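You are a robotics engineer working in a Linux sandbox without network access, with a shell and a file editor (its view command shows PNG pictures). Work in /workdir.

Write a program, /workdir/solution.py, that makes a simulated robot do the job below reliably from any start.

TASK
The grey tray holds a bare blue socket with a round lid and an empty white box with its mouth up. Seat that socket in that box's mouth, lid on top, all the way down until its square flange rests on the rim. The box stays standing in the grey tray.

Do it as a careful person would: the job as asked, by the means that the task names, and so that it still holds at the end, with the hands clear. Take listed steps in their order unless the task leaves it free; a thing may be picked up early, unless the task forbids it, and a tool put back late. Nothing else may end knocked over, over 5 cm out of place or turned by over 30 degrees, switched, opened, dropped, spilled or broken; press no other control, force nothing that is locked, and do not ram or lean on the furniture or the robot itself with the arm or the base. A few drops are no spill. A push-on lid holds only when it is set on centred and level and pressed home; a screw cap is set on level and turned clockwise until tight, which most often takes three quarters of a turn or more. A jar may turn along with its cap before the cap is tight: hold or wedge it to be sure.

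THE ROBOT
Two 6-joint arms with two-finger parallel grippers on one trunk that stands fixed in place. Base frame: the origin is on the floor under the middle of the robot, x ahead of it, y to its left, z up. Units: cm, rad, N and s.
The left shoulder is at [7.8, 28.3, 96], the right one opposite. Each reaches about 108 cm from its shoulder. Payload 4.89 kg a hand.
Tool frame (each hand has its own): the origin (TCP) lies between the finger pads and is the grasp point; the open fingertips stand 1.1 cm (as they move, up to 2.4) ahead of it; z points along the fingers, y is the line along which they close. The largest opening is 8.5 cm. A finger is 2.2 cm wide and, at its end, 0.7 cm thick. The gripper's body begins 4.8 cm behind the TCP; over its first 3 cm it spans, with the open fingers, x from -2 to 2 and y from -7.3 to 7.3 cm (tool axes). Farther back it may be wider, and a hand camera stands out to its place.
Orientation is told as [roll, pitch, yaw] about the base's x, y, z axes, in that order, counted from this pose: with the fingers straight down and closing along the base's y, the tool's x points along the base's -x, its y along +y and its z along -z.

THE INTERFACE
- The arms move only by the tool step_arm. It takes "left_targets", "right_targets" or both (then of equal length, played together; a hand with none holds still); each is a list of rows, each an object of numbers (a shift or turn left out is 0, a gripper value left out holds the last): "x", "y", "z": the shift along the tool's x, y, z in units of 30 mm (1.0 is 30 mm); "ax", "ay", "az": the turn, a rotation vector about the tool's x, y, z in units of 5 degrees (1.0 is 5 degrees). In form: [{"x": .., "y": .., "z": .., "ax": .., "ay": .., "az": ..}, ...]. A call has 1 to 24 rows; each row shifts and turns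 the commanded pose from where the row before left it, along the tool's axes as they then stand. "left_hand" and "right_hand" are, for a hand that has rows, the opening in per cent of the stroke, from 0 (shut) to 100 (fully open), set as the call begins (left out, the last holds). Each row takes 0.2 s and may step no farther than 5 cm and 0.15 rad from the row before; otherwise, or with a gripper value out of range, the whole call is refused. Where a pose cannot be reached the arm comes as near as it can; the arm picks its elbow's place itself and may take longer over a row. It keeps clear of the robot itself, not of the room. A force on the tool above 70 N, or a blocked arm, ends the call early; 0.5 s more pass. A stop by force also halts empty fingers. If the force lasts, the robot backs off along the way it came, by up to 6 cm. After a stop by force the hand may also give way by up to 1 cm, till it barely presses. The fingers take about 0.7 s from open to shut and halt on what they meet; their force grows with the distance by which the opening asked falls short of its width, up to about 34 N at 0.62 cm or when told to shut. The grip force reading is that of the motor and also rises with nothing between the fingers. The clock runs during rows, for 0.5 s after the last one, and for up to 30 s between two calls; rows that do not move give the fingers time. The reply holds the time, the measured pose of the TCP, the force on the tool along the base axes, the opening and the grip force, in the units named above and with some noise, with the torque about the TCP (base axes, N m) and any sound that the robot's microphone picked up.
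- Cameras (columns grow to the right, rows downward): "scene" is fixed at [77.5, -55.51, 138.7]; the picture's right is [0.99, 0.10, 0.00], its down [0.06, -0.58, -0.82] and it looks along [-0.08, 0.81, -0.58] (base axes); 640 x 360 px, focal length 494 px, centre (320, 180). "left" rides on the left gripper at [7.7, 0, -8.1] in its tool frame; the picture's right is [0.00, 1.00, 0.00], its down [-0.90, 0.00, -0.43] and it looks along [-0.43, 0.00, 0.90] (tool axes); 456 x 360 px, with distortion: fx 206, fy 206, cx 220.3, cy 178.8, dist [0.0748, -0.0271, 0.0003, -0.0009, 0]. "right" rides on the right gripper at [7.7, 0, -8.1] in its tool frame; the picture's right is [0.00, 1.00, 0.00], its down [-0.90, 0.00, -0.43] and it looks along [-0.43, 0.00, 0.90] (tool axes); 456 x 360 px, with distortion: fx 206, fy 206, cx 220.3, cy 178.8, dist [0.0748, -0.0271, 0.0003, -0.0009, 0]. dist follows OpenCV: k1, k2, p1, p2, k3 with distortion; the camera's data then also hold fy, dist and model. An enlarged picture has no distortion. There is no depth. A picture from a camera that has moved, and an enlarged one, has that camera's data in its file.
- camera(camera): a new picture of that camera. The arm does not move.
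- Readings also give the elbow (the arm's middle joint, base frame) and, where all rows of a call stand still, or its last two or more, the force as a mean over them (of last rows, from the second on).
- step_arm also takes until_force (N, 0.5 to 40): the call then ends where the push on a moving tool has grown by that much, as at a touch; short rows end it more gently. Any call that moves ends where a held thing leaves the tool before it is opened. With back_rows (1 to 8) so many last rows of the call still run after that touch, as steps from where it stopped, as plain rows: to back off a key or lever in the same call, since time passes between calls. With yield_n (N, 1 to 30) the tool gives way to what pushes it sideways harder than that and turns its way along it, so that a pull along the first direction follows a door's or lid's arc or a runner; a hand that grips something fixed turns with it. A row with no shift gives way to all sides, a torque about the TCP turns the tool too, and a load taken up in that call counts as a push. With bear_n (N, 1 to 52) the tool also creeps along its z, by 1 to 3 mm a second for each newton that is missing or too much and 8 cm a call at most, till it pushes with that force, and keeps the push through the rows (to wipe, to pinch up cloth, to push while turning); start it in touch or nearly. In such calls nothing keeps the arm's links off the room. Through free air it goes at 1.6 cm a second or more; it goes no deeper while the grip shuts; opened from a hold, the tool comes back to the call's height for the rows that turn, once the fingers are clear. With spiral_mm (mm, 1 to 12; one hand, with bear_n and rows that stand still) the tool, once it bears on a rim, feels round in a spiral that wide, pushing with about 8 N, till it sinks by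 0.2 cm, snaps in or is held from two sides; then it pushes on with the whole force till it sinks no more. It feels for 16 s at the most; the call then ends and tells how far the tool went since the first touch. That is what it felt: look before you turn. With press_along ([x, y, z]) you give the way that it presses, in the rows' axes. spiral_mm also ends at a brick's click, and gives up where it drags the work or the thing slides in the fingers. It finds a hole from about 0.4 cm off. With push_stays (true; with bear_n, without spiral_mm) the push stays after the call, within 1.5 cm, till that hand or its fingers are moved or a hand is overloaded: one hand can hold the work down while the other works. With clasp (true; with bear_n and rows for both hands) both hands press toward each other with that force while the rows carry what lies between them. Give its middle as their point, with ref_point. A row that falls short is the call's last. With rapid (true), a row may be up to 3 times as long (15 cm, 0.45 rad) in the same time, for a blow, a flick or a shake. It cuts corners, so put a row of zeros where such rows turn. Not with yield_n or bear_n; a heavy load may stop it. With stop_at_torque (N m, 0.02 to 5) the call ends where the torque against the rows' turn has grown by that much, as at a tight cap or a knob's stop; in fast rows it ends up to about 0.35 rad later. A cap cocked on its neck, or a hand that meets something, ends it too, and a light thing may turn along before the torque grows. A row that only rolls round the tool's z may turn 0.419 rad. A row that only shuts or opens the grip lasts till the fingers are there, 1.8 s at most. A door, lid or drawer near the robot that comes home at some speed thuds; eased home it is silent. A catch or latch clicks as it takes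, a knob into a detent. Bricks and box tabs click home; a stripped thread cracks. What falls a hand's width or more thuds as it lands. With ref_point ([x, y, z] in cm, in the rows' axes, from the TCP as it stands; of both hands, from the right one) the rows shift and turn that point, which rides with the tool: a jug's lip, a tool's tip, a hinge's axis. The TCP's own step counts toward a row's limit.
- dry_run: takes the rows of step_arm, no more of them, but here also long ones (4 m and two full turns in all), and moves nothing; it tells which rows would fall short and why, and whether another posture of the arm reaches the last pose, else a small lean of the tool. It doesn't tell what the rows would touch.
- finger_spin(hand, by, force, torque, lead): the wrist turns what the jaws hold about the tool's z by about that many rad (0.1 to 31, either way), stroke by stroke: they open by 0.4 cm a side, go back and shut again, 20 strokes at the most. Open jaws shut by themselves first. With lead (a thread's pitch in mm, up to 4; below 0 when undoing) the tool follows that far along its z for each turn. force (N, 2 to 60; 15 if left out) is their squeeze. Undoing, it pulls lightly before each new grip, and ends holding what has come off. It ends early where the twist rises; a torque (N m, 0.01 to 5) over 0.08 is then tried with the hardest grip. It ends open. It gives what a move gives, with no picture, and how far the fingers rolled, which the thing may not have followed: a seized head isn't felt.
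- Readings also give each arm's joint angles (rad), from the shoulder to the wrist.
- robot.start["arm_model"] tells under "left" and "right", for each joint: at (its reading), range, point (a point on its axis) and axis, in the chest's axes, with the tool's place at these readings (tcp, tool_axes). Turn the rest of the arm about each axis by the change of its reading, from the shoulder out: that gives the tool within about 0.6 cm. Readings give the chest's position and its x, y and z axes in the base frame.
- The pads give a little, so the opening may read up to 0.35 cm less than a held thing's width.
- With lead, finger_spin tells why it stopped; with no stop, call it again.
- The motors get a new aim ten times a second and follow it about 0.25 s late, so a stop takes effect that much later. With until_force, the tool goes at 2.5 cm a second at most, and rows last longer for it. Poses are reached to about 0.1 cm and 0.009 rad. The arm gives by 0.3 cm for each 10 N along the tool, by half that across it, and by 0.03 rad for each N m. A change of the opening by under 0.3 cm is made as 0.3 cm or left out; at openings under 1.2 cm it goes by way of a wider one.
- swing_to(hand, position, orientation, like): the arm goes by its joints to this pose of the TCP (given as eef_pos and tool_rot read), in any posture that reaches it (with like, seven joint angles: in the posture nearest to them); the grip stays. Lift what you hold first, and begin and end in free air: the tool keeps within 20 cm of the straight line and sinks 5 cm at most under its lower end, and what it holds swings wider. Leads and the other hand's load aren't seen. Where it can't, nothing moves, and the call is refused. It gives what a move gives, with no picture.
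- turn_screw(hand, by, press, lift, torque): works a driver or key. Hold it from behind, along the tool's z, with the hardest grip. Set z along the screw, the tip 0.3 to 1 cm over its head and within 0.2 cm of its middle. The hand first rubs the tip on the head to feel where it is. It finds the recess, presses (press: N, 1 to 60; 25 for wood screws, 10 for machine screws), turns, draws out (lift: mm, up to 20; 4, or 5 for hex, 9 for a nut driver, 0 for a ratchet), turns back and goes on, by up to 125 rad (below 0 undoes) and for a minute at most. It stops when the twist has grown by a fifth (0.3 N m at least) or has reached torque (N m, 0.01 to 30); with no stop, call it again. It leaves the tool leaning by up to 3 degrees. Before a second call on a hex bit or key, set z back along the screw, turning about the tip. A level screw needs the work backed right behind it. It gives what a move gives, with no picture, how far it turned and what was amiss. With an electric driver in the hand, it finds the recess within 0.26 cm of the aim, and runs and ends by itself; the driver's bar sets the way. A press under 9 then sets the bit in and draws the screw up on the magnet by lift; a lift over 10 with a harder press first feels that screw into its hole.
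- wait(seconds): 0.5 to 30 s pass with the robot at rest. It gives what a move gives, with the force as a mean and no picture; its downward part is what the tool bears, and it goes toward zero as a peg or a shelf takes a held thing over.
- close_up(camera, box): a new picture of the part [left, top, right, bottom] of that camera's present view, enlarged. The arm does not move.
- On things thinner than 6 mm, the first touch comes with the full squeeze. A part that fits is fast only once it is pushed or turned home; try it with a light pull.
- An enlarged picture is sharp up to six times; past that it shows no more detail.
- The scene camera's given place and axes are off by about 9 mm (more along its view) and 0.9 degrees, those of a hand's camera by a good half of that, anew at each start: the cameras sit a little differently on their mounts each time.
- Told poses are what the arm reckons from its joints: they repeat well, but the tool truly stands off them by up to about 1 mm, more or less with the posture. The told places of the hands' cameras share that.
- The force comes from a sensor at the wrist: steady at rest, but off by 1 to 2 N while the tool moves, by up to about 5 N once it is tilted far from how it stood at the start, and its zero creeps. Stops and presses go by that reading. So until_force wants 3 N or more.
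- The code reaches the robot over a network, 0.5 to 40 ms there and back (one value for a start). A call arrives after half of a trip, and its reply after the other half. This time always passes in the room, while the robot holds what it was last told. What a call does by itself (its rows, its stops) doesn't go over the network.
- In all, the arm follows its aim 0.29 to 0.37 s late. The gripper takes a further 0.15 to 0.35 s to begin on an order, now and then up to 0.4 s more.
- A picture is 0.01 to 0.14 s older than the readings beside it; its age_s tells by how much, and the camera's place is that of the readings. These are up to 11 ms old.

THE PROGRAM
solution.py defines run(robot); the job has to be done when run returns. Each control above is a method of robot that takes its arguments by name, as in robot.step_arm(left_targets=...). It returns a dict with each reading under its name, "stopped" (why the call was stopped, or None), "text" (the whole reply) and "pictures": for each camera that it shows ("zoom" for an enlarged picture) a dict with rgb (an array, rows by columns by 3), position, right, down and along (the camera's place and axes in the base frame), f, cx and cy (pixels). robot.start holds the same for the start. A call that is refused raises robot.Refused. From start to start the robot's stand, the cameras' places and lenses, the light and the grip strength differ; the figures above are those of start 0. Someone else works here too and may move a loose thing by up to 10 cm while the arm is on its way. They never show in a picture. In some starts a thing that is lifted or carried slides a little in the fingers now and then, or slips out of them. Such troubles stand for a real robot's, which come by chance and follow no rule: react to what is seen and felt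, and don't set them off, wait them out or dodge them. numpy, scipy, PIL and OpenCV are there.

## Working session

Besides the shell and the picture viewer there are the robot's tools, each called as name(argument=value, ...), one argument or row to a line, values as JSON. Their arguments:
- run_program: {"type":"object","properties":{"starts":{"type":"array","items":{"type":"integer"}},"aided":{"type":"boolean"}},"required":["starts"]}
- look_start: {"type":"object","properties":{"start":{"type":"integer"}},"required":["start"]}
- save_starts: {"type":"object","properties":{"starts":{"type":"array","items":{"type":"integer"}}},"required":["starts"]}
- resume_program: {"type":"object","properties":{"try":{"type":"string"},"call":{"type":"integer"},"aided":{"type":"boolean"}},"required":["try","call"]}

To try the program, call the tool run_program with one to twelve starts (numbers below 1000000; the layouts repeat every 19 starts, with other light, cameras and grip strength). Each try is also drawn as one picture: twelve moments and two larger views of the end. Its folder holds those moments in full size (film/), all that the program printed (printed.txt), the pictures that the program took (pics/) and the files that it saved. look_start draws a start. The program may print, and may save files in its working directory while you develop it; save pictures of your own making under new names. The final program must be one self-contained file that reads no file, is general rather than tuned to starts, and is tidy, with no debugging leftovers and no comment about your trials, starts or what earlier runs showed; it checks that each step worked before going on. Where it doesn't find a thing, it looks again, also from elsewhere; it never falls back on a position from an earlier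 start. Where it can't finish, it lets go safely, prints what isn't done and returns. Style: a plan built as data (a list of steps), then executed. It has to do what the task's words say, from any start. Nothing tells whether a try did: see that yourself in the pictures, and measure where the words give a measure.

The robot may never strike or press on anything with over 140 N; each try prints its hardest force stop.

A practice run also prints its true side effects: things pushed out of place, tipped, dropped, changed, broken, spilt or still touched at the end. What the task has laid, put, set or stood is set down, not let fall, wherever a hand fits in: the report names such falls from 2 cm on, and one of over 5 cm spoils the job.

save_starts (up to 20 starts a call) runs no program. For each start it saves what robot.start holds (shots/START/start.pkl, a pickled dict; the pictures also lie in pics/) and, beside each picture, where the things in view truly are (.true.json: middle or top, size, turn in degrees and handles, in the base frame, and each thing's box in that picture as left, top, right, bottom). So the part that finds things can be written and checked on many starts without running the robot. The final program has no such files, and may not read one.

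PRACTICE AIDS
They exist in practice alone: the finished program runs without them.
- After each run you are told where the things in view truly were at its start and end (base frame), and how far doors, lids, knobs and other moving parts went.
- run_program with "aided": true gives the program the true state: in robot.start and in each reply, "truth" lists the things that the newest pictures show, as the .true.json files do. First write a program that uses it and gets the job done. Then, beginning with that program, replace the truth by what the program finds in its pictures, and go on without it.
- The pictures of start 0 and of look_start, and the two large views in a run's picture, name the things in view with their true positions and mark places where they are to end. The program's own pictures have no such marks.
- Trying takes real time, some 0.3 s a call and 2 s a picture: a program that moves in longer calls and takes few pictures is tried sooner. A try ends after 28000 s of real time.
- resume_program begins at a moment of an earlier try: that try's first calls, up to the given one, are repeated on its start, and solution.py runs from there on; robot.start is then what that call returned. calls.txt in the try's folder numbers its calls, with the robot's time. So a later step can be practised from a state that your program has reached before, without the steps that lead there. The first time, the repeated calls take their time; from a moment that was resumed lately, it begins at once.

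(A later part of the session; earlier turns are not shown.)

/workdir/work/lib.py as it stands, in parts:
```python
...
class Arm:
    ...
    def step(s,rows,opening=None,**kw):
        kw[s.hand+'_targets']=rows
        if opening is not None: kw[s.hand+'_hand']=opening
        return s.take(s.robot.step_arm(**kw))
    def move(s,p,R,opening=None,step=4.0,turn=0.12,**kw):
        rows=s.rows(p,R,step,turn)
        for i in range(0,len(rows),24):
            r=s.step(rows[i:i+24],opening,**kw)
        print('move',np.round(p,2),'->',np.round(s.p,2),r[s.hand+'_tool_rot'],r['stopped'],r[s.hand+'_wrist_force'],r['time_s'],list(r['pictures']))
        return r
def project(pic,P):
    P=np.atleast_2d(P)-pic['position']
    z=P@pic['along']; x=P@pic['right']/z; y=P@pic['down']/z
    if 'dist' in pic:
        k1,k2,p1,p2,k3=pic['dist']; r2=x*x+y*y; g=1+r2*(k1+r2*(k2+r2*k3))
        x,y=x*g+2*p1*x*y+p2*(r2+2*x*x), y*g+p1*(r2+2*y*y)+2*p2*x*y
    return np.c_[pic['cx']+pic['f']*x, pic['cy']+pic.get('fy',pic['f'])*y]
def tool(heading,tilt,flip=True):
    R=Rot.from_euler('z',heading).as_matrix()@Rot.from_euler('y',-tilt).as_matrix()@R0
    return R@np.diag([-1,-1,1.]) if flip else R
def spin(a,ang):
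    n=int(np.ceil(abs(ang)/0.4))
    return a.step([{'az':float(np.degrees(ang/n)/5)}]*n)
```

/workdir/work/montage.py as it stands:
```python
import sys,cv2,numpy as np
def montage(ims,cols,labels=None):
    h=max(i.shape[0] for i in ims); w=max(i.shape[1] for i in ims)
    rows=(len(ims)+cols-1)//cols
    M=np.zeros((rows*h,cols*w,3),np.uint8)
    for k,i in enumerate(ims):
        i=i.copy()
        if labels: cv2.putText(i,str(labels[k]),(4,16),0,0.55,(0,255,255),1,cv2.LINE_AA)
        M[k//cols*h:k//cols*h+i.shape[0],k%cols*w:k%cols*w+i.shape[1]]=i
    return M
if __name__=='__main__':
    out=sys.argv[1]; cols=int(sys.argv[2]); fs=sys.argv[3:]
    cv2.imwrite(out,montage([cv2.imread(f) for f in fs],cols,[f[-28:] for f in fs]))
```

run_program(
  starts=[3,4,5,6,7,8,9,10,11,12,13,14],
  aided=true,
)

```text
start 3: the program ran to its end; ended at 25 s after 33 calls; force stops 0; side effects: none; picture: runs/005_start3/film.png
truly, at the start (base frame, cm): lidded socket middle [93.1, -1.6, 80.1], turned -90.0 degrees; socket box mouth top [93.0, 10.4, 80.1], turned -90.0 degrees; cable gland middle [86.1, 12.2, 79.2], turned 125.0 degrees
truly, at the end (base frame, cm): lidded socket middle [93.1, 10.5, 81.9], turned -90.0 degrees; socket box mouth top [93.0, 10.4, 80.1], turned -90.0 degrees; cable gland middle [86.1, 12.2, 79.2], turned 125.0 degrees
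truly, parts that move: socket lid turns from 0 (shut) to 115 (open) degrees: -0 at the start, -0 to -0 on the way, -0 at the end; socket lid turns from 0 (shut) to 115 (open) degrees: -0 at the start, -0 to -0 on the way, -0 at the end; socket lid turns from 0 (shut) to 115 (open) degrees: -0 at the start, -0 to -0 on the way, -0 at the end; socket lid turns from 0 (shut) to 115 (open) degrees: -0 at the start, -0 to -0 on the way, -0 at the end; gasket carton right flap turns from -90 (shut) to 0 (open) degrees: 0 at the start, 0 to 0 on the way, 0 at the end; gasket carton front flap turns from -90 (shut) to 8 (open) degrees: 8 at the start, 8 to 8 on the way, 8 at the end; socket lid turns from 0 (shut) to 115 (open) degrees: -0 at the start, -0 to -0 on the way, -0 at the end; socket lid turns from 0 (shut) to 115 (open) degrees: -0 at the start, -0 to -0 on the way, -0 at the end

start 4: the program ran to its end; ended at 24 s after 28 calls; force stops 0; side effects: none; picture: runs/005_start4/film.png
truly, at the start (base frame, cm): lidded socket middle [98.1, -11.6, 80.1], turned -90.0 degrees; socket box mouth top [98.0, 0.4, 80.1], turned -90.0 degrees
truly, at the end (base frame, cm): lidded socket middle [98.1, 0.4, 81.9], turned -90.0 degrees; socket box mouth top [98.0, 0.4, 80.1], turned -90.0 degrees
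truly, parts that move: socket lid turns from 0 (shut) to 115 (open) degrees: -0 at the start, -0 to -0 on the way, -0 at the end; socket lid turns from 0 (shut) to 115 (open) degrees: -0 at the start, -0 to -0 on the way, -0 at the end; gasket carton right flap turns from -90 (shut) to 0 (open) degrees: 0 at the start, 0 to 0 on the way, 0 at the end; gasket carton front flap turns from -90 (shut) to 8 (open) degrees: 8 at the start, 8 to 8 on the way, 8 at the end; socket lid turns from 0 (shut) to 115 (open) degrees: -0 at the start, -0 to -0 on the way, -0 at the end; socket lid turns from 0 (shut) to 115 (open) degrees: -0 at the start, -0 to -0 on the way, -0 at the end; socket lid turns from 0 (shut) to 115 (open) degrees: -0 at the start, -0 to -0 on the way, -0 at the end; socket lid turns from 0 (shut) to 115 (open) degrees: -0 at the start, -0 to -0 on the way, -0 at the end

start 5: the program ran to its end; ended at 26 s after 33 calls; force stops 0; side effects: none; picture: runs/005_start5/film.png
truly, at the start (base frame, cm): lidded socket middle [98.1, -6.6, 80.1], turned -90.0 degrees; socket box mouth top [98.0, 5.4, 80.1], turned -90.0 degrees
truly, at the end (base frame, cm): lidded socket middle [98.1, 5.3, 81.9], turned -90.0 degrees; socket box mouth top [98.0, 5.4, 80.1], turned -90.0 degrees
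truly, parts that move: socket lid turns from 0 (shut) to 115 (open) degrees: -0 at the start, -0 to -0 on the way, -0 at the end; socket lid turns from 0 (shut) to 115 (open) degrees: -0 at the start, -0 to -0 on the way, -0 at the end; gasket carton right flap turns from -90 (shut) to 0 (open) degrees: 0 at the start, 0 to 0 on the way, 0 at the end; gasket carton front flap turns from -90 (shut) to 8 (open) degrees: 8 at the start, 8 to 8 on the way, 8 at the end; socket lid turns from 0 (shut) to 115 (open) degrees: -0 at the start, -0 to -0 on the way, -0 at the end; socket lid turns from 0 (shut) to 115 (open) degrees: -0 at the start, -0 to -0 on the way, -0 at the end; socket lid turns from 0 (shut) to 115 (open) degrees: -0 at the start, -0 to -0 on the way, -0 at the end; socket lid turns from 0 (shut) to 115 (open) degrees: -0 at the start, -0 to -0 on the way, -0 at the end

start 6: the program ran to its end; ended at 26 s after 33 calls; force stops 0; side effects: none; picture: runs/005_start6/film.png
truly, at the start (base frame, cm): lidded socket middle [98.1, -11.6, 80.1], turned -90.0 degrees; socket box mouth top [98.0, 0.4, 80.1], turned -90.0 degrees
truly, at the end (base frame, cm): lidded socket middle [98.1, 0.4, 81.9], turned -90.0 degrees; socket box mouth top [98.0, 0.4, 80.1], turned -90.0 degrees
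truly, parts that move: socket lid turns from 0 (shut) to 115 (open) degrees: -0 at the start, -0 to -0 on the way, -0 at the end; socket lid turns from 0 (shut) to 115 (open) degrees: -0 at the start, -0 to -0 on the way, -0 at the end; gasket carton right flap turns from -90 (shut) to 0 (open) degrees: 0 at the start, 0 to 0 on the way, 0 at the end; gasket carton front flap turns from -90 (shut) to 8 (open) degrees: 8 at the start, 8 to 8 on the way, 8 at the end; socket lid turns from 0 (shut) to 115 (open) degrees: -0 at the start, -0 to -0 on the way, -0 at the end; socket lid turns from 0 (shut) to 115 (open) degrees: -0 at the start, -0 to -0 on the way, -0 at the end; socket lid turns from 0 (shut) to 115 (open) degrees: -0 at the start, -0 to -0 on the way, -0 at the end; socket lid turns from 0 (shut) to 115 (open) degrees: -0 at the start, -0 to -0 on the way, -0 at the end

start 7: the program ran to its end; ended at 25 s after 28 calls; force stops 0; side effects: none; picture: runs/005_start7/film.png
truly, at the start (base frame, cm): lidded socket middle [98.1, -6.6, 80.1], turned -90.0 degrees; socket box mouth top [98.0, 5.4, 80.1], turned -90.0 degrees
truly, at the end (base frame, cm): lidded socket middle [98.1, 5.4, 81.9], turned -90.0 degrees; socket box mouth top [98.0, 5.4, 80.1], turned -90.0 degrees
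truly, parts that move: socket lid turns from 0 (shut) to 115 (open) degrees: -0 at the start, -0 to -0 on the way, -0 at the end; socket lid turns from 0 (shut) to 115 (open) degrees: -0 at the start, -0 to -0 on the way, -0 at the end; gasket carton right flap turns from -90 (shut) to 0 (open) degrees: 0 at the start, 0 to 0 on the way, 0 at the end; gasket carton front flap turns from -90 (shut) to 8 (open) degrees: 8 at the start, 8 to 8 on the way, 8 at the end; socket lid turns from 0 (shut) to 115 (open) degrees: -0 at the start, -0 to -0 on the way, -0 at the end; gasket carton back flap turns from -90 (shut) to 0 (open) degrees: -1.6 at the start, -1.6 to -1.6 on the way, -1.6 at the end; socket lid turns from 0 (shut) to 115 (open) degrees: -0 at the start, -0 to -0 on the way, -0 at the end; socket lid turns from 0 (shut) to 115 (open) degrees: -0 at the start, -0 to -0 on the way, -0 at the end

start 8: the program ran to its end; ended at 25 s after 28 calls; force stops 0; side effects: none; picture: runs/005_start8/film.png
truly, at the start (base frame, cm): lidded socket middle [98.1, -6.6, 80.1], turned -90.0 degrees; socket box mouth top [98.0, 5.4, 80.1], turned -90.0 degrees; cable gland middle [91.1, 7.2, 79.2], turned 125.0 degrees
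truly, at the end (base frame, cm): lidded socket middle [98.1, 5.4, 81.9], turned -90.0 degrees; socket box mouth top [98.0, 5.4, 80.1], turned -90.0 degrees; cable gland middle [91.1, 7.2, 79.2], turned 125.0 degrees; socket lid middle [97.9, 5.4, 83.6], turned to -0.0 degrees (shut 0.0, open 115.0)
truly, parts that move: socket lid turns from 0 (shut) to 115 (open) degrees: -0 at the start, -0 to -0 on the way, -0 at the end; socket lid turns from 0 (shut) to 115 (open) degrees: -0 at the start, -0 to -0 on the way, -0 at the end; socket lid turns from 0 (shut) to 115 (open) degrees: -0 at the start, -0 to -0 on the way, -0 at the end; socket lid turns from 0 (shut) to 115 (open) degrees: -0 at the start, -0 to -0 on the way, -0 at the end; gasket carton right flap turns from -90 (shut) to 0 (open) degrees: 0 at the start, 0 to 0 on the way, 0 at the end; gasket carton front flap turns from -90 (shut) to 8 (open) degrees: 8 at the start, 8 to 8 on the way, 8 at the end; socket lid turns from 0 (shut) to 115 (open) degrees: -0 at the start, -0 to -0 on the way, -0 at the end; socket lid turns from 0 (shut) to 115 (open) degrees: -0 at the start, -0 to -0 on the way, -0 at the end

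start 9: the program ran to its end; ended at 26 s after 33 calls; force stops 0; side effects: none; picture: runs/005_start9/film.png
truly, at the start (base frame, cm): lidded socket middle [98.1, -6.6, 80.1], turned -90.0 degrees; socket box mouth top [98.0, 5.4, 80.1], turned -90.0 degrees; socket lid middle [97.9, -6.6, 81.8], turned to -0.0 degrees (shut 0.0, open 115.0); grey parts tray middle [95.0, -0.6, 78.7], turned -90.0 degrees
truly, at the end (base frame, cm): lidded socket middle [98.3, 5.6, 81.9], turned -90.0 degrees; socket box mouth top [98.2, 5.6, 80.1], turned -90.0 degrees
truly, parts that move: socket lid turns from 0 (shut) to 115 (open) degrees: -0 at the start, -0 to -0 on the way, -0 at the end; gasket carton front flap turns from -90 (shut) to 8 (open) degrees: 8 at the start, 8 to 8 on the way, 8 at the end; socket lid turns from 0 (shut) to 115 (open) degrees: -0 at the start, -0 to -0 on the way, -0 at the end; gasket carton right flap turns from -90 (shut) to 0 (open) degrees: 0 at the start, 0 to 0 on the way, 0 at the end; socket lid turns from 0 (shut) to 115 (open) degrees: -0 at the start, -0 to -0 on the way, -0 at the end; socket lid turns from 0 (shut) to 115 (open) degrees: -0 at the start, -0 to -0 on the way, -0 at the end; socket lid turns from 0 (shut) to 115 (open) degrees: -0 at the start, -0 to -0 on the way, -0 at the end; socket lid turns from 0 (shut) to 115 (open) degrees: -0 at the start, -0 to -0 on the way, -0 at the end

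start 10: the program ran to its end; ended at 24 s after 28 calls; force stops 0; side effects: none; picture: runs/005_start10/film.png
truly, at the start (base frame, cm): lidded socket middle [98.1, -6.6, 80.1], turned -90.0 degrees; socket box mouth top [98.0, 5.4, 80.1], turned -90.0 degrees
truly, at the end (base frame, cm): lidded socket middle [98.2, 5.4, 81.9], turned -90.0 degrees; socket box mouth top [98.0, 5.4, 80.1], turned -90.0 degrees
truly, parts that move: socket lid turns from 0 (shut) to 115 (open) degrees: -0 at the start, -0 to -0 on the way, -0 at the end; gasket carton right flap turns from -90 (shut) to 0 (open) degrees: 0 at the start, 0 to 0 on the way, 0 at the end; gasket carton front flap turns from -90 (shut) to 8 (open) degrees: 8 at the start, 8 to 8 on the way, 8 at the end; socket box carton front flap turns from -90 (shut) to 58 (open) degrees: 58.5 at the start, 58.5 to 58.5 on the way, 58.5 at the end; gasket carton left flap turns from -90 (shut) to 0 (open) degrees: -15 at the start, -15 to -15 on the way, -15 at the end; socket lid turns from 0 (shut) to 115 (open) degrees: -0 at the start, -0 to -0 on the way, -0 at the end; socket lid turns from 0 (shut) to 115 (open) degrees: -0 at the start, -0 to -0 on the way, -0 at the end; socket lid turns from 0 (shut) to 115 (open) degrees: -0 at the start, -0 to -0 on the way, -0 at the end

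start 11: the program ran to its end; ended at 25 s after 28 calls; force stops 0; side effects: none; picture: runs/005_start11/film.png
truly, at the start (base frame, cm): lidded socket middle [98.1, -6.6, 80.1], turned -90.0 degrees; socket box mouth top [98.0, 5.4, 80.1], turned -90.0 degrees; parts scale tare button middle [103.9, -52.0, 79.9], slid to -0.0 (shut 0.0, open 0.2); socket lid middle [97.9, -6.6, 81.8], turned to -0.0 degrees (shut 0.0, open 115.0)
truly, at the end (base frame, cm): lidded socket middle [98.1, 5.4, 81.9], turned -90.0 degrees; socket box mouth top [98.0, 5.4, 80.1], turned -90.0 degrees
truly, parts that move: parts scale tare button slides from 0 (shut) to 2 (open) mm: -0 at the start, -0 to -0 on the way, -0 at the end; socket lid turns from 0 (shut) to 115 (open) degrees: -0 at the start, -0 to -0 on the way, -0 at the end; socket lid turns from 0 (shut) to 115 (open) degrees: -0 at the start, -0 to -0 on the way, -0 at the end; gasket carton right flap turns from -90 (shut) to 0 (open) degrees: 0 at the start, 0 to 0 on the way, 0 at the end; gasket carton front flap turns from -90 (shut) to 8 (open) degrees: 8 at the start, 8 to 8 on the way, 8 at the end; socket lid turns from 0 (shut) to 115 (open) degrees: -0 at the start, -0 to -0 on the way, -0 at the end; socket lid turns from 0 (shut) to 115 (open) degrees: -0 at the start, -0 to -0 on the way, -0 at the end; socket lid turns from 0 (shut) to 115 (open) degrees: -0 at the start, -0 to -0 on the way, -0 at the end

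start 12: the program ran to its end; ended at 25 s after 28 calls; force stops 0; side effects: none; picture: runs/005_start12/film.png
truly, at the start (base frame, cm): lidded socket middle [98.1, -6.6, 80.1], turned -90.0 degrees; socket box mouth top [98.0, 5.4, 80.1], turned -90.0 degrees
truly, at the end (base frame, cm): lidded socket middle [98.1, 5.3, 81.9], turned -90.0 degrees; socket box mouth top [98.0, 5.4, 80.1], turned -90.0 degrees
truly, parts that move: socket lid turns from 0 (shut) to 115 (open) degrees: -0 at the start, -0 to -0 on the way, -0 at the end; socket lid turns from 0 (shut) to 115 (open) degrees: -0 at the start, -0 to -0 on the way, -0 at the end; gasket carton right flap turns from -90 (shut) to 0 (open) degrees: 0 at the start, 0 to 0 on the way, 0 at the end; gasket carton front flap turns from -90 (shut) to 8 (open) degrees: 8 at the start, 8 to 8 on the way, 8 at the end; socket lid turns from 0 (shut) to 115 (open) degrees: -0 at the start, -0 to -0 on the way, -0 at the end; socket lid turns from 0 (shut) to 115 (open) degrees: -0 at the start, -0 to -0 on the way, -0 at the end; socket lid turns from 0 (shut) to 115 (open) degrees: -0 at the start, -0 to -0 on the way, -0 at the end; gasket carton back flap turns from -90 (shut) to 0 (open) degrees: -1.6 at the start, -1.6 to -1.6 on the way, -1.6 at the end

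start 13: the program ran to its end; ended at 27 s after 33 calls; force stops 0; side effects: none; picture: runs/005_start13/film.png
truly, at the start (base frame, cm): lidded socket middle [98.1, -6.6, 80.1], turned -90.0 degrees; socket box mouth top [98.0, 5.4, 80.1], turned -90.0 degrees; socket lid middle [97.9, -6.6, 81.8], turned to -0.0 degrees (shut 0.0, open 115.0)
truly, at the end (base frame, cm): lidded socket middle [98.0, 5.5, 81.9], turned -90.0 degrees; socket box mouth top [98.0, 5.4, 80.1], turned -90.0 degrees
truly, parts that move: socket lid turns from 0 (shut) to 115 (open) degrees: -0 at the start, -0 to -0 on the way, -0 at the end; socket lid turns from 0 (shut) to 115 (open) degrees: -0 at the start, -0 to -0 on the way, -0 at the end; gasket carton right flap turns from -90 (shut) to 0 (open) degrees: 0 at the start, 0 to 0 on the way, 0 at the end; gasket carton front flap turns from -90 (shut) to 8 (open) degrees: 8 at the start, 8 to 8 on the way, 8 at the end; socket lid turns from 0 (shut) to 115 (open) degrees: -0 at the start, -0 to -0 on the way, -0 at the end; gasket carton back flap turns from -90 (shut) to 0 (open) degrees: -1.6 at the start, -1.6 to -1.6 on the way, -1.6 at the end; socket lid turns from 0 (shut) to 115 (open) degrees: -0 at the start, -0 to -0 on the way, -0 at the end; socket lid turns from 0 (shut) to 115 (open) degrees: -0 at the start, -0 to -0 on the way, -0 at the end

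start 14: the program ran to its end; ended at 23 s after 28 calls; force stops 0; side effects: none; picture: runs/005_start14/film.png
truly, at the start (base frame, cm): lidded socket middle [98.1, -6.6, 80.1], turned -90.0 degrees; socket box mouth top [98.0, 5.4, 80.1], turned -90.0 degrees
truly, at the end (base frame, cm): lidded socket middle [98.1, 5.5, 81.9], turned -90.0 degrees; socket box mouth top [98.0, 5.4, 80.1], turned -90.0 degrees
truly, parts that move: socket lid turns from 0 (shut) to 115 (open) degrees: -0 at the start, -0 to 0.5 on the way, 0.3 at the end; socket lid turns from 0 (shut) to 115 (open) degrees: -0 at the start, -0 to -0 on the way, -0 at the end; gasket carton right flap turns from -90 (shut) to 0 (open) degrees: 0 at the start, 0 to 0 on the way, 0 at the end; gasket carton front flap turns from -90 (shut) to 8 (open) degrees: 8 at the start, 8 to 8 on the way, 8 at the end; socket lid turns from 0 (shut) to 115 (open) degrees: -0 at the start, -0 to -0 on the way, -0 at the end; socket lid turns from 0 (shut) to 115 (open) degrees: -0 at the start, -0 to -0 on the way, -0 at the end; socket lid turns from 0 (shut) to 115 (open) degrees: 0 at the start, 0 to 0 on the way, 0 at the end; socket lid turns from 0 (shut) to 115 (open) degrees: 0.4 at the start, 0.4 to 0.4 on the way, 0.4 at the end
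```

```bash
cd /workdir; for d in runs/005_start*; do echo $d; grep '^#' $d/trace.txt | sed 's/[][(),]//g; s/  */ /g; s/tcp.*w/w/' | cut -c3- | awk '$1!="hover" || 1' | grep -v "^pre\|^gripped"; done
```

```text
runs/005_start10
hover t 7.3 S 98.1 -6.6 80.1 -90.0 0 B 98.0 5.4 80.1 -90.0 lid -0.0 w 5.44 0.1
lifted t 11.8 S 98.0 -6.6 84.7 -90.0 1 B 98.0 5.4 80.1 -90.0 lid -0.0 w 4.39 38.7
over t 13.8 S 98.1 5.4 84.9 -90.0 2 B 98.0 5.4 80.1 -90.0 lid -0.0 w 4.39 38.1
over t 14.7 S 98.1 5.4 85.0 -90.0 2 B 98.0 5.4 80.1 -90.0 lid -0.0 w 4.39 38.4
touch t 17.3 S 98.2 5.4 82.0 -90.0 1 B 98.0 5.4 80.1 -90.0 lid -0.0 w 4.39 38.4
end t 19.7 S 98.2 5.4 81.9 -90.0 0 B 98.0 5.4 80.1 -90.0 lid -0.0 w 5.53 0.2
runs/005_start11
hover t 7.7 S 98.1 -6.6 80.1 -90.0 0 B 98.0 5.4 80.1 -90.0 lid -0.0 w 5.41 0.1
lifted t 12.5 S 98.1 -6.6 84.9 -90.0 1 B 98.0 5.4 80.1 -90.0 lid -0.0 w 4.4 24.9
over t 14.5 S 98.0 5.4 84.9 -95.0 1 B 98.0 5.4 80.1 -90.0 lid -0.0 w 4.4 24.6
over t 15.5 S 98.1 5.4 84.9 -90.0 1 B 98.0 5.4 80.1 -90.0 lid -0.0 w 4.4 24.7
touch t 18.1 S 98.1 5.4 82.0 -90.0 1 B 98.0 5.4 80.1 -90.0 lid -0.0 w 4.4 23.8
end t 20.8 S 98.1 5.4 81.9 -90.0 0 B 98.0 5.4 80.1 -90.0 lid -0.0 w 5.52 0.1
runs/005_start12
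hover t 7.3 S 98.1 -6.6 80.1 -90.0 0 B 98.0 5.4 80.1 -90.0 lid -0.0 w 5.42 0.1
lifted t 12.2 S 98.1 -6.7 85.1 -90.0 1 B 98.0 5.4 80.1 -90.0 lid -0.0 w 4.41 43.3
over t 14.3 S 98.1 5.5 84.9 -90.0 1 B 98.0 5.4 80.1 -90.0 lid -0.0 w 4.41 43.2
over t 15.3 S 98.2 5.4 84.9 -90.0 1 B 98.0 5.4 80.1 -90.0 lid -0.0 w 4.41 43.2
touch t 17.9 S 98.2 5.4 82.0 -90.0 1 B 98.0 5.4 80.1 -90.0 lid -0.0 w 4.41 43.5
end t 20.5 S 98.1 5.3 81.9 -90.0 0 B 98.0 5.4 80.1 -90.0 lid -0.0 w 5.49 0.0
runs/005_start13
hover t 7.7 S 91.6 -8.0 80.1 -94.0 0 B 98.0 5.4 80.1 -90.0 lid -0.0 w 5.41 0.0
hover t 8.9 S 91.6 -8.0 80.1 -94.0 0 B 98.0 5.4 80.1 -90.0 lid -0.0 w 5.41 0.0
lifted t 13.8 S 91.6 -8.0 84.9 -90.0 2 B 98.0 5.4 80.1 -90.0 lid -0.0 w 4.39 41.1
over t 16.2 S 98.2 5.4 84.9 -90.0 2 B 98.0 5.4 80.1 -90.0 lid -0.0 w 4.39 41.4
over t 17.1 S 98.1 5.4 85.0 -90.0 2 B 98.0 5.4 80.1 -90.0 lid -0.0 w 4.39 41.3
touch t 19.7 S 98.1 5.4 82.0 -90.0 1 B 98.0 5.4 80.1 -90.0 lid -0.0 w 4.39 41.5
end t 22.4 S 98.0 5.5 81.9 -90.0 0 B 98.0 5.4 80.1 -90.0 lid -0.0 w 5.47 0.0
runs/005_start14
hover t 7.3 S 98.1 -6.6 80.1 -90.0 0 B 98.0 5.4 80.1 -90.0 lid -0.0 w 5.44 0.0
lifted t 11.6 S 98.1 -6.5 85.0 -90.0 1 B 98.0 5.4 80.1 -90.0 lid 0.4 w 4.4 34.7
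over t 13.5 S 98.1 5.3 84.9 -90.0 1 B 98.0 5.4 80.1 -90.0 lid 0.4 w 4.4 34.8
over t 14.3 S 98.1 5.4 84.9 -90.0 1 B 98.0 5.4 80.1 -90.0 lid 0.5 w 4.4 34.1
touch t 16.8 S 98.1 5.4 81.9 -90.0 1 B 98.0 5.4 80.1 -90.0 lid 0.3 w 4.4 35.3
end t 19.3 S 98.1 5.5 81.9 -90.0 0 B 98.0 5.4 80.1 -90.0 lid -0.0 w 5.4 0.1
runs/005_start3
hover t 7.0 S 94.6 3.5 80.1 -91.0 0 B 93.0 10.4 80.1 -90.0 lid -0.0 w 5.44 0.1
hover t 8.2 S 94.6 3.5 80.1 -91.0 0 B 93.0 10.4 80.1 -90.0 lid -0.0 w 5.44 0.0
lifted t 13.1 S 94.7 3.4 85.1 -91.0 0 B 93.0 10.4 80.1 -90.0 lid -0.0 w 4.4 34.9
over t 14.7 S 93.1 10.4 84.8 -90.0 0 B 93.0 10.4 80.1 -90.0 lid -0.0 w 4.4 35.1
over t 15.6 S 93.1 10.4 84.9 -90.0 0 B 93.0 10.4 80.1 -90.0 lid -0.0 w 4.4 34.8
touch t 18.2 S 93.1 10.5 81.9 -90.0 0 B 93.0 10.4 80.1 -90.0 lid -0.0 w 4.4 34.4
end t 20.8 S 93.1 10.5 81.9 -90.0 0 B 93.0 10.4 80.1 -90.0 lid -0.0 w 5.47 0.2
runs/005_start4
hover t 7.5 S 98.1 -11.6 80.1 -90.0 0 B 98.0 0.4 80.1 -90.0 lid -0.0 w 5.38 0.1
lifted t 12.2 S 98.1 -11.7 84.9 -90.0 0 B 98.0 0.4 80.1 -90.0 lid -0.0 w 4.41 22.0
over t 14.3 S 98.2 0.4 84.9 -90.0 0 B 98.0 0.4 80.1 -90.0 lid -0.0 w 4.41 23.2
over t 15.2 S 98.1 0.4 84.9 -90.0 0 B 98.0 0.4 80.1 -90.0 lid -0.0 w 4.41 22.6
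touch t 17.7 S 98.1 0.4 81.9 -90.0 0 B 98.0 0.4 80.1 -90.0 lid -0.0 w 4.41 22.2
end t 20.1 S 98.1 0.4 81.9 -90.0 0 B 98.0 0.4 80.1 -90.0 lid -0.0 w 5.42 0.0
runs/005_start5
hover t 7.2 S 92.2 -8.4 80.1 -101.0 0 B 98.0 5.4 80.1 -90.0 lid -0.0 w 5.44 0.0
hover t 8.3 S 91.9 -8.5 80.1 -101.0 0 B 98.0 5.4 80.1 -90.0 lid -0.0 w 5.44 0.0
lifted t 13.0 S 91.9 -8.5 85.0 -101.0 0 B 98.0 5.4 80.1 -90.0 lid -0.0 w 4.42 35.3
over t 15.4 S 98.1 5.5 84.9 -90.0 1 B 98.0 5.4 80.1 -90.0 lid -0.0 w 4.42 35.1
over t 16.2 S 98.1 5.4 84.9 -90.0 1 B 98.0 5.4 80.1 -90.0 lid -0.0 w 4.42 35.9
touch t 18.9 S 98.1 5.3 82.0 -90.0 1 B 98.0 5.4 80.1 -90.0 lid -0.0 w 4.42 35.5
end t 21.4 S 98.1 5.3 81.9 -90.0 0 B 98.0 5.4 80.1 -90.0 lid -0.0 w 5.41 0.1
runs/005_start6
hover t 8.5 S 97.9 -8.6 80.1 -91.0 0 B 98.0 0.4 80.1 -90.0 lid -0.0 w 5.44 0.0
hover t 9.7 S 97.9 -8.6 80.1 -91.0 0 B 98.0 0.4 80.1 -90.0 lid -0.0 w 5.44 0.1
lifted t 14.4 S 97.9 -8.6 85.0 -90.0 0 B 98.0 0.4 80.1 -90.0 lid -0.0 w 4.4 39.3
over t 16.1 S 98.1 0.3 84.8 -90.0 0 B 98.0 0.4 80.1 -90.0 lid -0.0 w 4.4 38.3
over t 17.1 S 98.1 0.4 84.9 -90.0 0 B 98.0 0.4 80.1 -90.0 lid -0.0 w 4.4 38.5
touch t 19.7 S 98.1 0.4 81.9 -90.0 0 B 98.0 0.4 80.1 -90.0 lid -0.0 w 4.4 38.8
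end t 22.3 S 98.1 0.4 81.9 -90.0 0 B 98.0 0.4 80.1 -90.0 lid -0.0 w 5.47 0.0
runs/005_start7
hover t 7.3 S 98.1 -6.6 80.1 -90.0 0 B 98.0 5.4 80.1 -90.0 lid -0.0 w 5.43 0.0
lifted t 12.0 S 98.1 -6.7 85.1 -90.0 1 B 98.0 5.4 80.1 -90.0 lid -0.0 w 4.4 41.7
over t 14.2 S 98.1 5.5 84.9 -90.0 1 B 98.0 5.4 80.1 -90.0 lid -0.0 w 4.4 41.8
over t 15.1 S 98.1 5.4 84.9 -90.0 1 B 98.0 5.4 80.1 -90.0 lid -0.0 w 4.4 42.2
touch t 17.7 S 98.1 5.4 82.0 -90.0 1 B 98.0 5.4 80.1 -90.0 lid -0.0 w 4.4 40.9
end t 20.2 S 98.1 5.4 81.9 -90.0 0 B 98.0 5.4 80.1 -90.0 lid -0.0 w 5.48 0.1
runs/005_start8
hover t 7.8 S 98.1 -6.6 80.1 -90.0 0 B 98.0 5.4 80.1 -90.0 lid -0.0 w 5.45 0.1
lifted t 12.4 S 98.1 -6.6 85.0 -91.0 0 B 98.0 5.4 80.1 -90.0 lid -0.0 w 4.4 36.4
over t 14.4 S 98.1 5.4 84.9 -90.0 0 B 98.0 5.4 80.1 -90.0 lid -0.0 w 4.4 36.8
over t 15.3 S 98.1 5.4 84.9 -90.0 0 B 98.0 5.4 80.1 -90.0 lid -0.0 w 4.4 37.1
touch t 17.9 S 98.1 5.4 81.9 -90.0 0 B 98.0 5.4 80.1 -90.0 lid -0.0 w 4.4 36.9
end t 20.5 S 98.1 5.4 81.9 -90.0 0 B 98.0 5.4 80.1 -90.0 lid -0.0 w 5.52 0.1
runs/005_start9
hover t 7.5 S 95.2 -0.4 80.1 -89.0 0 B 98.0 5.4 80.1 -90.0 lid -0.0 w 5.42 0.1
hover t 8.8 S 95.2 -0.4 80.1 -89.0 0 B 98.0 5.4 80.1 -90.0 lid -0.0 w 5.42 0.0
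lifted t 13.6 S 95.2 -0.4 85.0 -89.0 1 B 98.2 5.6 80.1 -90.0 lid -0.0 w 4.4 29.7
over t 15.2 S 98.4 5.6 84.9 -90.0 0 B 98.2 5.6 80.1 -90.0 lid -0.0 w 4.4 29.2
over t 16.2 S 98.3 5.6 84.9 -90.0 0 B 98.2 5.6 80.1 -90.0 lid -0.0 w 4.4 30.1
touch t 18.8 S 98.3 5.6 82.0 -90.0 0 B 98.2 5.6 80.1 -90.0 lid -0.0 w 4.4 29.4
end t 21.5 S 98.3 5.6 81.9 -90.0 0 B 98.2 5.6 80.1 -90.0 lid -0.0 w 5.39 0.1
```

```bash
cd /workdir; python3 work/montage.py work/m1.png 4 $(ls runs/005_start9/pics/*.png | tail -n +4 | head -16)
```

```text
(no output)
```

View /workdir/work/m1.png

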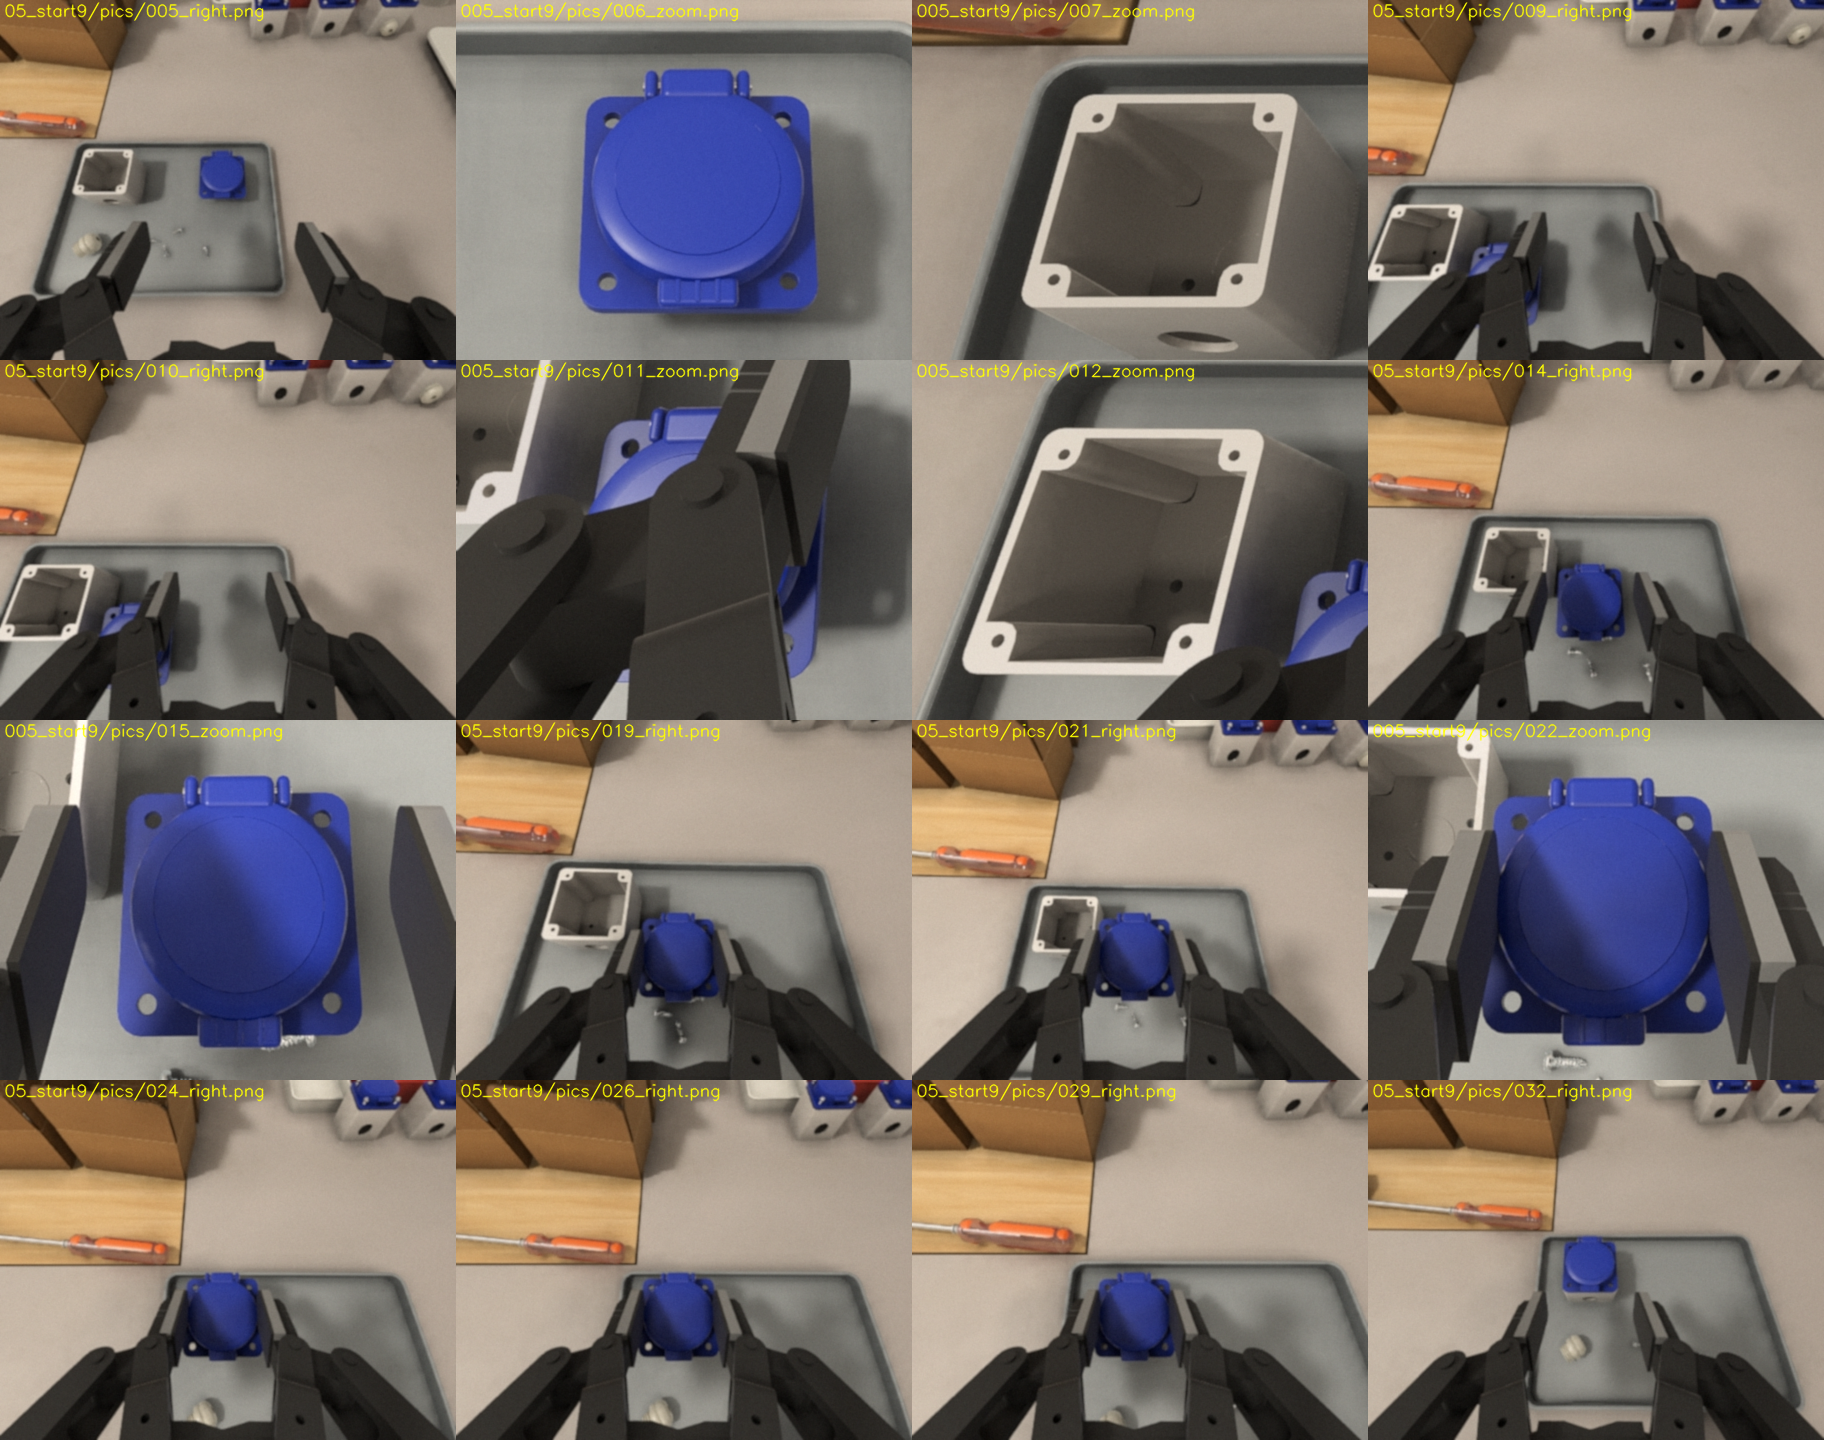

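```bash
cd /workdir; cat > work/drop.py <<'E'
import builtins
LOG=open('trace.txt','w')
def print(*a): builtins.print(*a,file=LOG,flush=True)
def run(robot):
    D=np.radians
    rng=np.random.default_rng(int(robot.start['left_eef_pos'][0]*100))
    a=Arm(robot,'right'); log=[]
    def truth(r): return {t['name']:t for t in r['truth'][::-1]}
    def look(tag):
        r=robot.camera(camera='right'); T=truth(r); log.append((tag,r))
        s=T.get('lidded socket'); b=T.get('socket box mouth'); l=T.get('socket lid')
        print('#',tag,'t',a.r['time_s'],'S',s and (s['centre'],s['yaw'],s['tilt'],s['foot_top_z']),'lid',l and (l['now'],l['centre'],l['axis']))
        return s,b
    def zoom(P,half=3.8):
        pic=[r for t,r in log if t!='zoom'][-1]['pictures']['right']
        c=project(pic,P)[0]; d=(P-pic['position'])@pic['along']; h=pic['f']*half/d
        try: log.append(('zoom',robot.close_up(camera='right',box=[int(max(0,c[0]-h*1.25)),int(max(0,c[1]-h)),int(min(456,c[0]+h*1.25)),int(min(360,c[1]+h))])))
        except robot.Refused: pass
    def frame(s):
        h=D(s['yaw']+90); return np.array(s['centre'])-0.1*np.array([np.cos(h),np.sin(h),0]),h
    T=truth(robot.start); s=T['lidded socket']; b=T['socket box mouth']
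    th=D(48)
    a.move([68,-12,100],tool(0,D(30),False))
    spin(a,-2.6)
    S,h=frame(s); home=S+[-2,1,0]
    try:
      for attempt in range(6):
        for k in range(4):
            a.move(S+[-8,0,10],tool(0,th))
            s,b2=look('pre'); b=b2 or b; S,h=frame(s); zoom(S)
            if s['tilt']>10:
                builtins.print('TOPPLED',attempt)
                for off,hd,t in (([-6,0,4],0,48),([-6,5,5],-25,48),([-8,-5,6],0,48),([-12,0,4],0,30)):
                    a.move(S+off,tool(D(hd),D(t))); look('side'); zoom(S)
                return
            h=np.clip(h,D(-25),D(5))
            R=tool(h,th)
            G=np.array([S[0],S[1],81.12])-R@np.array([-1.1,0,2.21])
            a.move(G+[0,0,2.5],R,opening=64)
            s,_=look('hover')
            if np.linalg.norm(frame(s)[0]-S)>0.2: continue
            a.move(G,R,step=1.5)
            break
        a.step([{}],opening=0)
        a.move(G+[0,0,4.7],R,step=1.5)
        tilt=[0,8,15,22,30,40][attempt]; ang=rng.uniform(-1,1)*np.pi
        Q=Rot.from_rotvec(D(tilt)*np.array([np.cos(ang)*0.6,np.sin(ang),0])).as_matrix()
        a.move(home+[0,0,4.7]+Q@(G-S),Q@tool(0,th))
        look('held %d'%tilt)
        r=a.step([{}]+[{}]*5,opening=80); print(r['text'][-200:])
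        a.move(a.p+[-2,0,5],a.R); S=home
    finally:
      pickle.dump(log,open('log.pkl','wb'))
      a.move(a.p+[-5,0,8],a.R); a.move([55,-20,100],tool(0,D(0)));robot.camera(camera='right')
E
cat work/lib.py work/drop.py > solution.py
```

```text
(no output)
```

run_program(
  starts=[15,16,17,18,19,20],
  aided=true,
)

```text
start 15: the program ran to its end; ended at 39 s after 44 calls; force stops 0; side effects: none; picture: runs/006_start15/film.png
truly, at the start (base frame, cm): lidded socket middle [98.1, -6.6, 80.1], turned -90.0 degrees; socket box mouth top [98.0, 5.4, 80.1], turned -90.0 degrees; cable gland middle [91.1, 7.2, 79.2], turned 125.0 degrees
truly, at the end (base frame, cm): lidded socket middle [89.4, -5.8, 80.4], turned -38.0 degrees; socket box mouth top [98.0, 5.4, 80.1], turned -90.0 degrees; socket lid middle [89.5, -5.5, 78.7], turned to -0.0 degrees (shut 0.0, open 115.0); cable gland middle [91.1, 7.2, 79.2], turned 125.0 degrees
truly, parts that move: socket lid turns from 0 (shut) to 115 (open) degrees: -0 at the start, -0 to -0 on the way, -0 at the end; socket lid turns from 0 (shut) to 115 (open) degrees: -0 at the start, -0 to -0 on the way, -0 at the end; socket lid turns from 0 (shut) to 115 (open) degrees: -0 at the start, -0 to -0 on the way, -0 at the end; gasket carton right flap turns from -90 (shut) to 0 (open) degrees: 0 at the start, 0 to 0 on the way, 0 at the end; gasket carton front flap turns from -90 (shut) to 8 (open) degrees: 8 at the start, 8 to 8 on the way, 8 at the end; socket lid turns from 0 (shut) to 115 (open) degrees: -0 at the start, -0 to -0 on the way, -0 at the end; socket lid turns from 0 (shut) to 115 (open) degrees: -0 at the start, -0 to -0 on the way, -0 at the end; socket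 lid turns from 0 (shut) to 115 (open) degrees: -0 at the start, -0 to -0 on the way, -0 at the end
TOPPLED 2

start 16: the program ran to its end; ended at 38 s after 44 calls; force stops 0; side effects: none; picture: runs/006_start16/film.png
truly, at the start (base frame, cm): lidded socket middle [98.1, -6.6, 80.1], turned -90.0 degrees; socket box mouth top [98.0, 5.4, 80.1], turned -90.0 degrees
truly, at the end (base frame, cm): lidded socket middle [93.1, -9.7, 80.4], turned -90.0 degrees; socket box mouth top [98.0, 5.4, 80.1], turned -90.0 degrees; socket lid middle [92.9, -11.2, 81.0], turned to -0.0 degrees (shut 0.0, open 115.0); screw middle [90.3, -5.0, 78.5], turned 89.0 degrees
truly, parts that move: socket lid turns from 0 (shut) to 115 (open) degrees: -0 at the start, -0 to -0 on the way, -0 at the end; socket lid turns from 0 (shut) to 115 (open) degrees: -0 at the start, -0 to -0 on the way, -0 at the end; gasket carton right flap turns from -90 (shut) to 0 (open) degrees: 0 at the start, 0 to 0 on the way, 0 at the end; gasket carton front flap turns from -90 (shut) to 8 (open) degrees: 8 at the start, 8 to 8 on the way, 8 at the end; socket lid turns from 0 (shut) to 115 (open) degrees: -0 at the start, -0 to -0 on the way, -0 at the end; socket lid turns from 0 (shut) to 115 (open) degrees: -0 at the start, -0 to -0 on the way, -0 at the end; socket lid turns from 0 (shut) to 115 (open) degrees: -0 at the start, -0 to -0 on the way, -0 at the end; socket lid turns from 0 (shut) to 115 (open) degrees: -0 at the start, -0 to -0 on the way, -0 at the end
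TOPPLED 2

start 17: the program ran to its end; ended at 42 s after 49 calls; force stops 0; side effects: none; picture: runs/006_start17/film.png
truly, at the start (base frame, cm): lidded socket middle [98.1, -6.6, 80.1], turned -90.0 degrees; socket box mouth top [98.0, 5.4, 80.1], turned -90.0 degrees
truly, at the end (base frame, cm): lidded socket middle [89.6, -4.2, 80.5], turned -103.0 degrees; socket box mouth top [98.0, 5.4, 80.1], turned -90.0 degrees; socket lid middle [88.0, -3.9, 80.9], turned to -0.0 degrees (shut 0.0, open 115.0); screw middle [88.9, -7.4, 78.5], turned 119.0 degrees
truly, parts that move: socket lid turns from 0 (shut) to 115 (open) degrees: -0 at the start, -0 to -0 on the way, -0 at the end; socket lid turns from 0 (shut) to 115 (open) degrees: -0 at the start, -0 to -0 on the way, -0 at the end; gasket carton right flap turns from -90 (shut) to 0 (open) degrees: 0 at the start, 0 to 0 on the way, 0 at the end; gasket carton front flap turns from -90 (shut) to 8 (open) degrees: 8 at the start, 8 to 8 on the way, 8 at the end; socket lid turns from 0 (shut) to 115 (open) degrees: -0 at the start, -0 to -0 on the way, -0 at the end; socket lid turns from 0 (shut) to 115 (open) degrees: -0 at the start, -0 to -0 on the way, -0 at the end; socket lid turns from 0 (shut) to 115 (open) degrees: -0 at the start, -0 to -0 on the way, -0 at the end; socket lid turns from 0 (shut) to 115 (open) degrees: -0 at the start, -0 to -0 on the way, -0 at the end
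TOPPLED 2

start 18: the program ran to its end; ended at 26 s after 32 calls; force stops 0; side effects: none; picture: runs/006_start18/film.png
truly, at the start (base frame, cm): lidded socket middle [98.1, -6.6, 80.1], turned -90.0 degrees; socket box mouth top [98.0, 5.4, 80.1], turned -90.0 degrees; cable gland middle [91.1, 7.2, 79.2], turned 125.0 degrees
truly, at the end (base frame, cm): lidded socket middle [95.5, -17.8, 80.0], turned -36.0 degrees; socket box mouth top [98.0, 5.4, 80.1], turned -90.0 degrees; cable gland middle [91.1, 7.2, 79.2], turned 125.0 degrees
truly, parts that move: socket lid turns from 0 (shut) to 115 (open) degrees: -0 at the start, -0 to -0 on the way, -0 at the end; socket lid turns from 0 (shut) to 115 (open) degrees: -0 at the start, -0 to -0 on the way, -0 at the end; gasket carton right flap turns from -90 (shut) to 0 (open) degrees: 0 at the start, 0 to 0 on the way, 0 at the end; gasket carton front flap turns from -90 (shut) to 8 (open) degrees: 8 at the start, 8 to 8 on the way, 8 at the end; socket lid turns from 0 (shut) to 115 (open) degrees: -0 at the start, -0 to -0 on the way, -0 at the end; socket lid turns from 0 (shut) to 115 (open) degrees: -0 at the start, -0 to -0 on the way, -0 at the end; socket lid turns from 0 (shut) to 115 (open) degrees: -0 at the start, -0 to -0 on the way, -0 at the end; socket lid turns from 0 (shut) to 115 (open) degrees: -0 at the start, -0 to -0 on the way, -0 at the end
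TOPPLED 1

start 19: the program ran to its end; ended at 64 s after 68 calls; force stops 0; side effects: none; picture: runs/006_start19/film.png
truly, at the start (base frame, cm): lidded socket middle [93.1, -1.6, 80.1], turned -90.0 degrees; socket box mouth top [93.0, 10.4, 80.1], turned -90.0 degrees; cable gland middle [86.1, 12.2, 79.2], turned 125.0 degrees
truly, at the end (base frame, cm): lidded socket middle [84.7, -1.4, 80.5], turned -90.0 degrees; socket box mouth top [93.0, 10.4, 80.1], turned -90.0 degrees; socket lid middle [83.1, -1.4, 80.9], turned to -0.0 degrees (shut 0.0, open 115.0); cable gland middle [86.1, 12.2, 79.2], turned 125.0 degrees
truly, parts that move: socket lid turns from 0 (shut) to 115 (open) degrees: -0 at the start, -0 to -0 on the way, -0 at the end; socket lid turns from 0 (shut) to 115 (open) degrees: -0 at the start, -0 to -0 on the way, -0 at the end; gasket carton front flap turns from -90 (shut) to 8 (open) degrees: 8 at the start, 8 to 8 on the way, 8 at the end; socket lid turns from 0 (shut) to 115 (open) degrees: -0 at the start, -0 to -0 on the way, -0 at the end; socket lid turns from 0 (shut) to 115 (open) degrees: -0 at the start, -0 to -0 on the way, -0 at the end; gasket carton left flap turns from -90 (shut) to 0 (open) degrees: -15 at the start, -15 to -15 on the way, -15 at the end; gasket carton right flap turns from -90 (shut) to 0 (open) degrees: 0 at the start, 0 to 0 on the way, 0 at the end; socket lid turns from 0 (shut) to 115 (open) degrees: -0 at the start, -0 to -0 on the way, -0 at the end
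TOPPLED 4

start 20: the program ran to its end; ended at 26 s after 32 calls; force stops 0; side effects: none; picture: runs/006_start20/film.png
truly, at the start (base frame, cm): lidded socket middle [98.1, -11.6, 80.1], turned -90.0 degrees; socket box mouth top [98.0, 0.4, 80.1], turned -90.0 degrees; cable gland middle [91.1, 2.2, 79.2], turned 125.0 degrees
truly, at the end (base frame, cm): lidded socket middle [94.8, -6.8, 80.4], turned -114.0 degrees; socket box mouth top [98.0, 0.4, 80.1], turned -90.0 degrees; cable gland middle [91.1, 2.2, 79.2], turned 125.0 degrees; screw middle [90.3, -9.9, 78.5], turned 88.0 degrees; screw middle [90.5, -5.6, 78.5], turned -87.0 degrees; screw middle [91.5, -4.4, 78.5], turned 158.0 degrees
truly, parts that move: socket lid turns from 0 (shut) to 115 (open) degrees: -0 at the start, -0 to -0 on the way, -0 at the end; gasket carton right flap turns from -90 (shut) to 0 (open) degrees: 0 at the start, 0 to 0 on the way, 0 at the end; gasket carton front flap turns from -90 (shut) to 8 (open) degrees: 8 at the start, 8 to 8 on the way, 8 at the end; socket lid turns from 0 (shut) to 115 (open) degrees: -0 at the start, -0 to -0 on the way, -0 at the end; socket lid turns from 0 (shut) to 115 (open) degrees: -0 at the start, -0 to -0 on the way, -0 at the end; socket lid turns from 0 (shut) to 115 (open) degrees: -0 at the start, -0 to -0 on the way, -0 at the end; socket lid turns from 0 (shut) to 115 (open) degrees: -0 at the start, -0 to -0 on the way, -0 at the end
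TOPPLED 1
```

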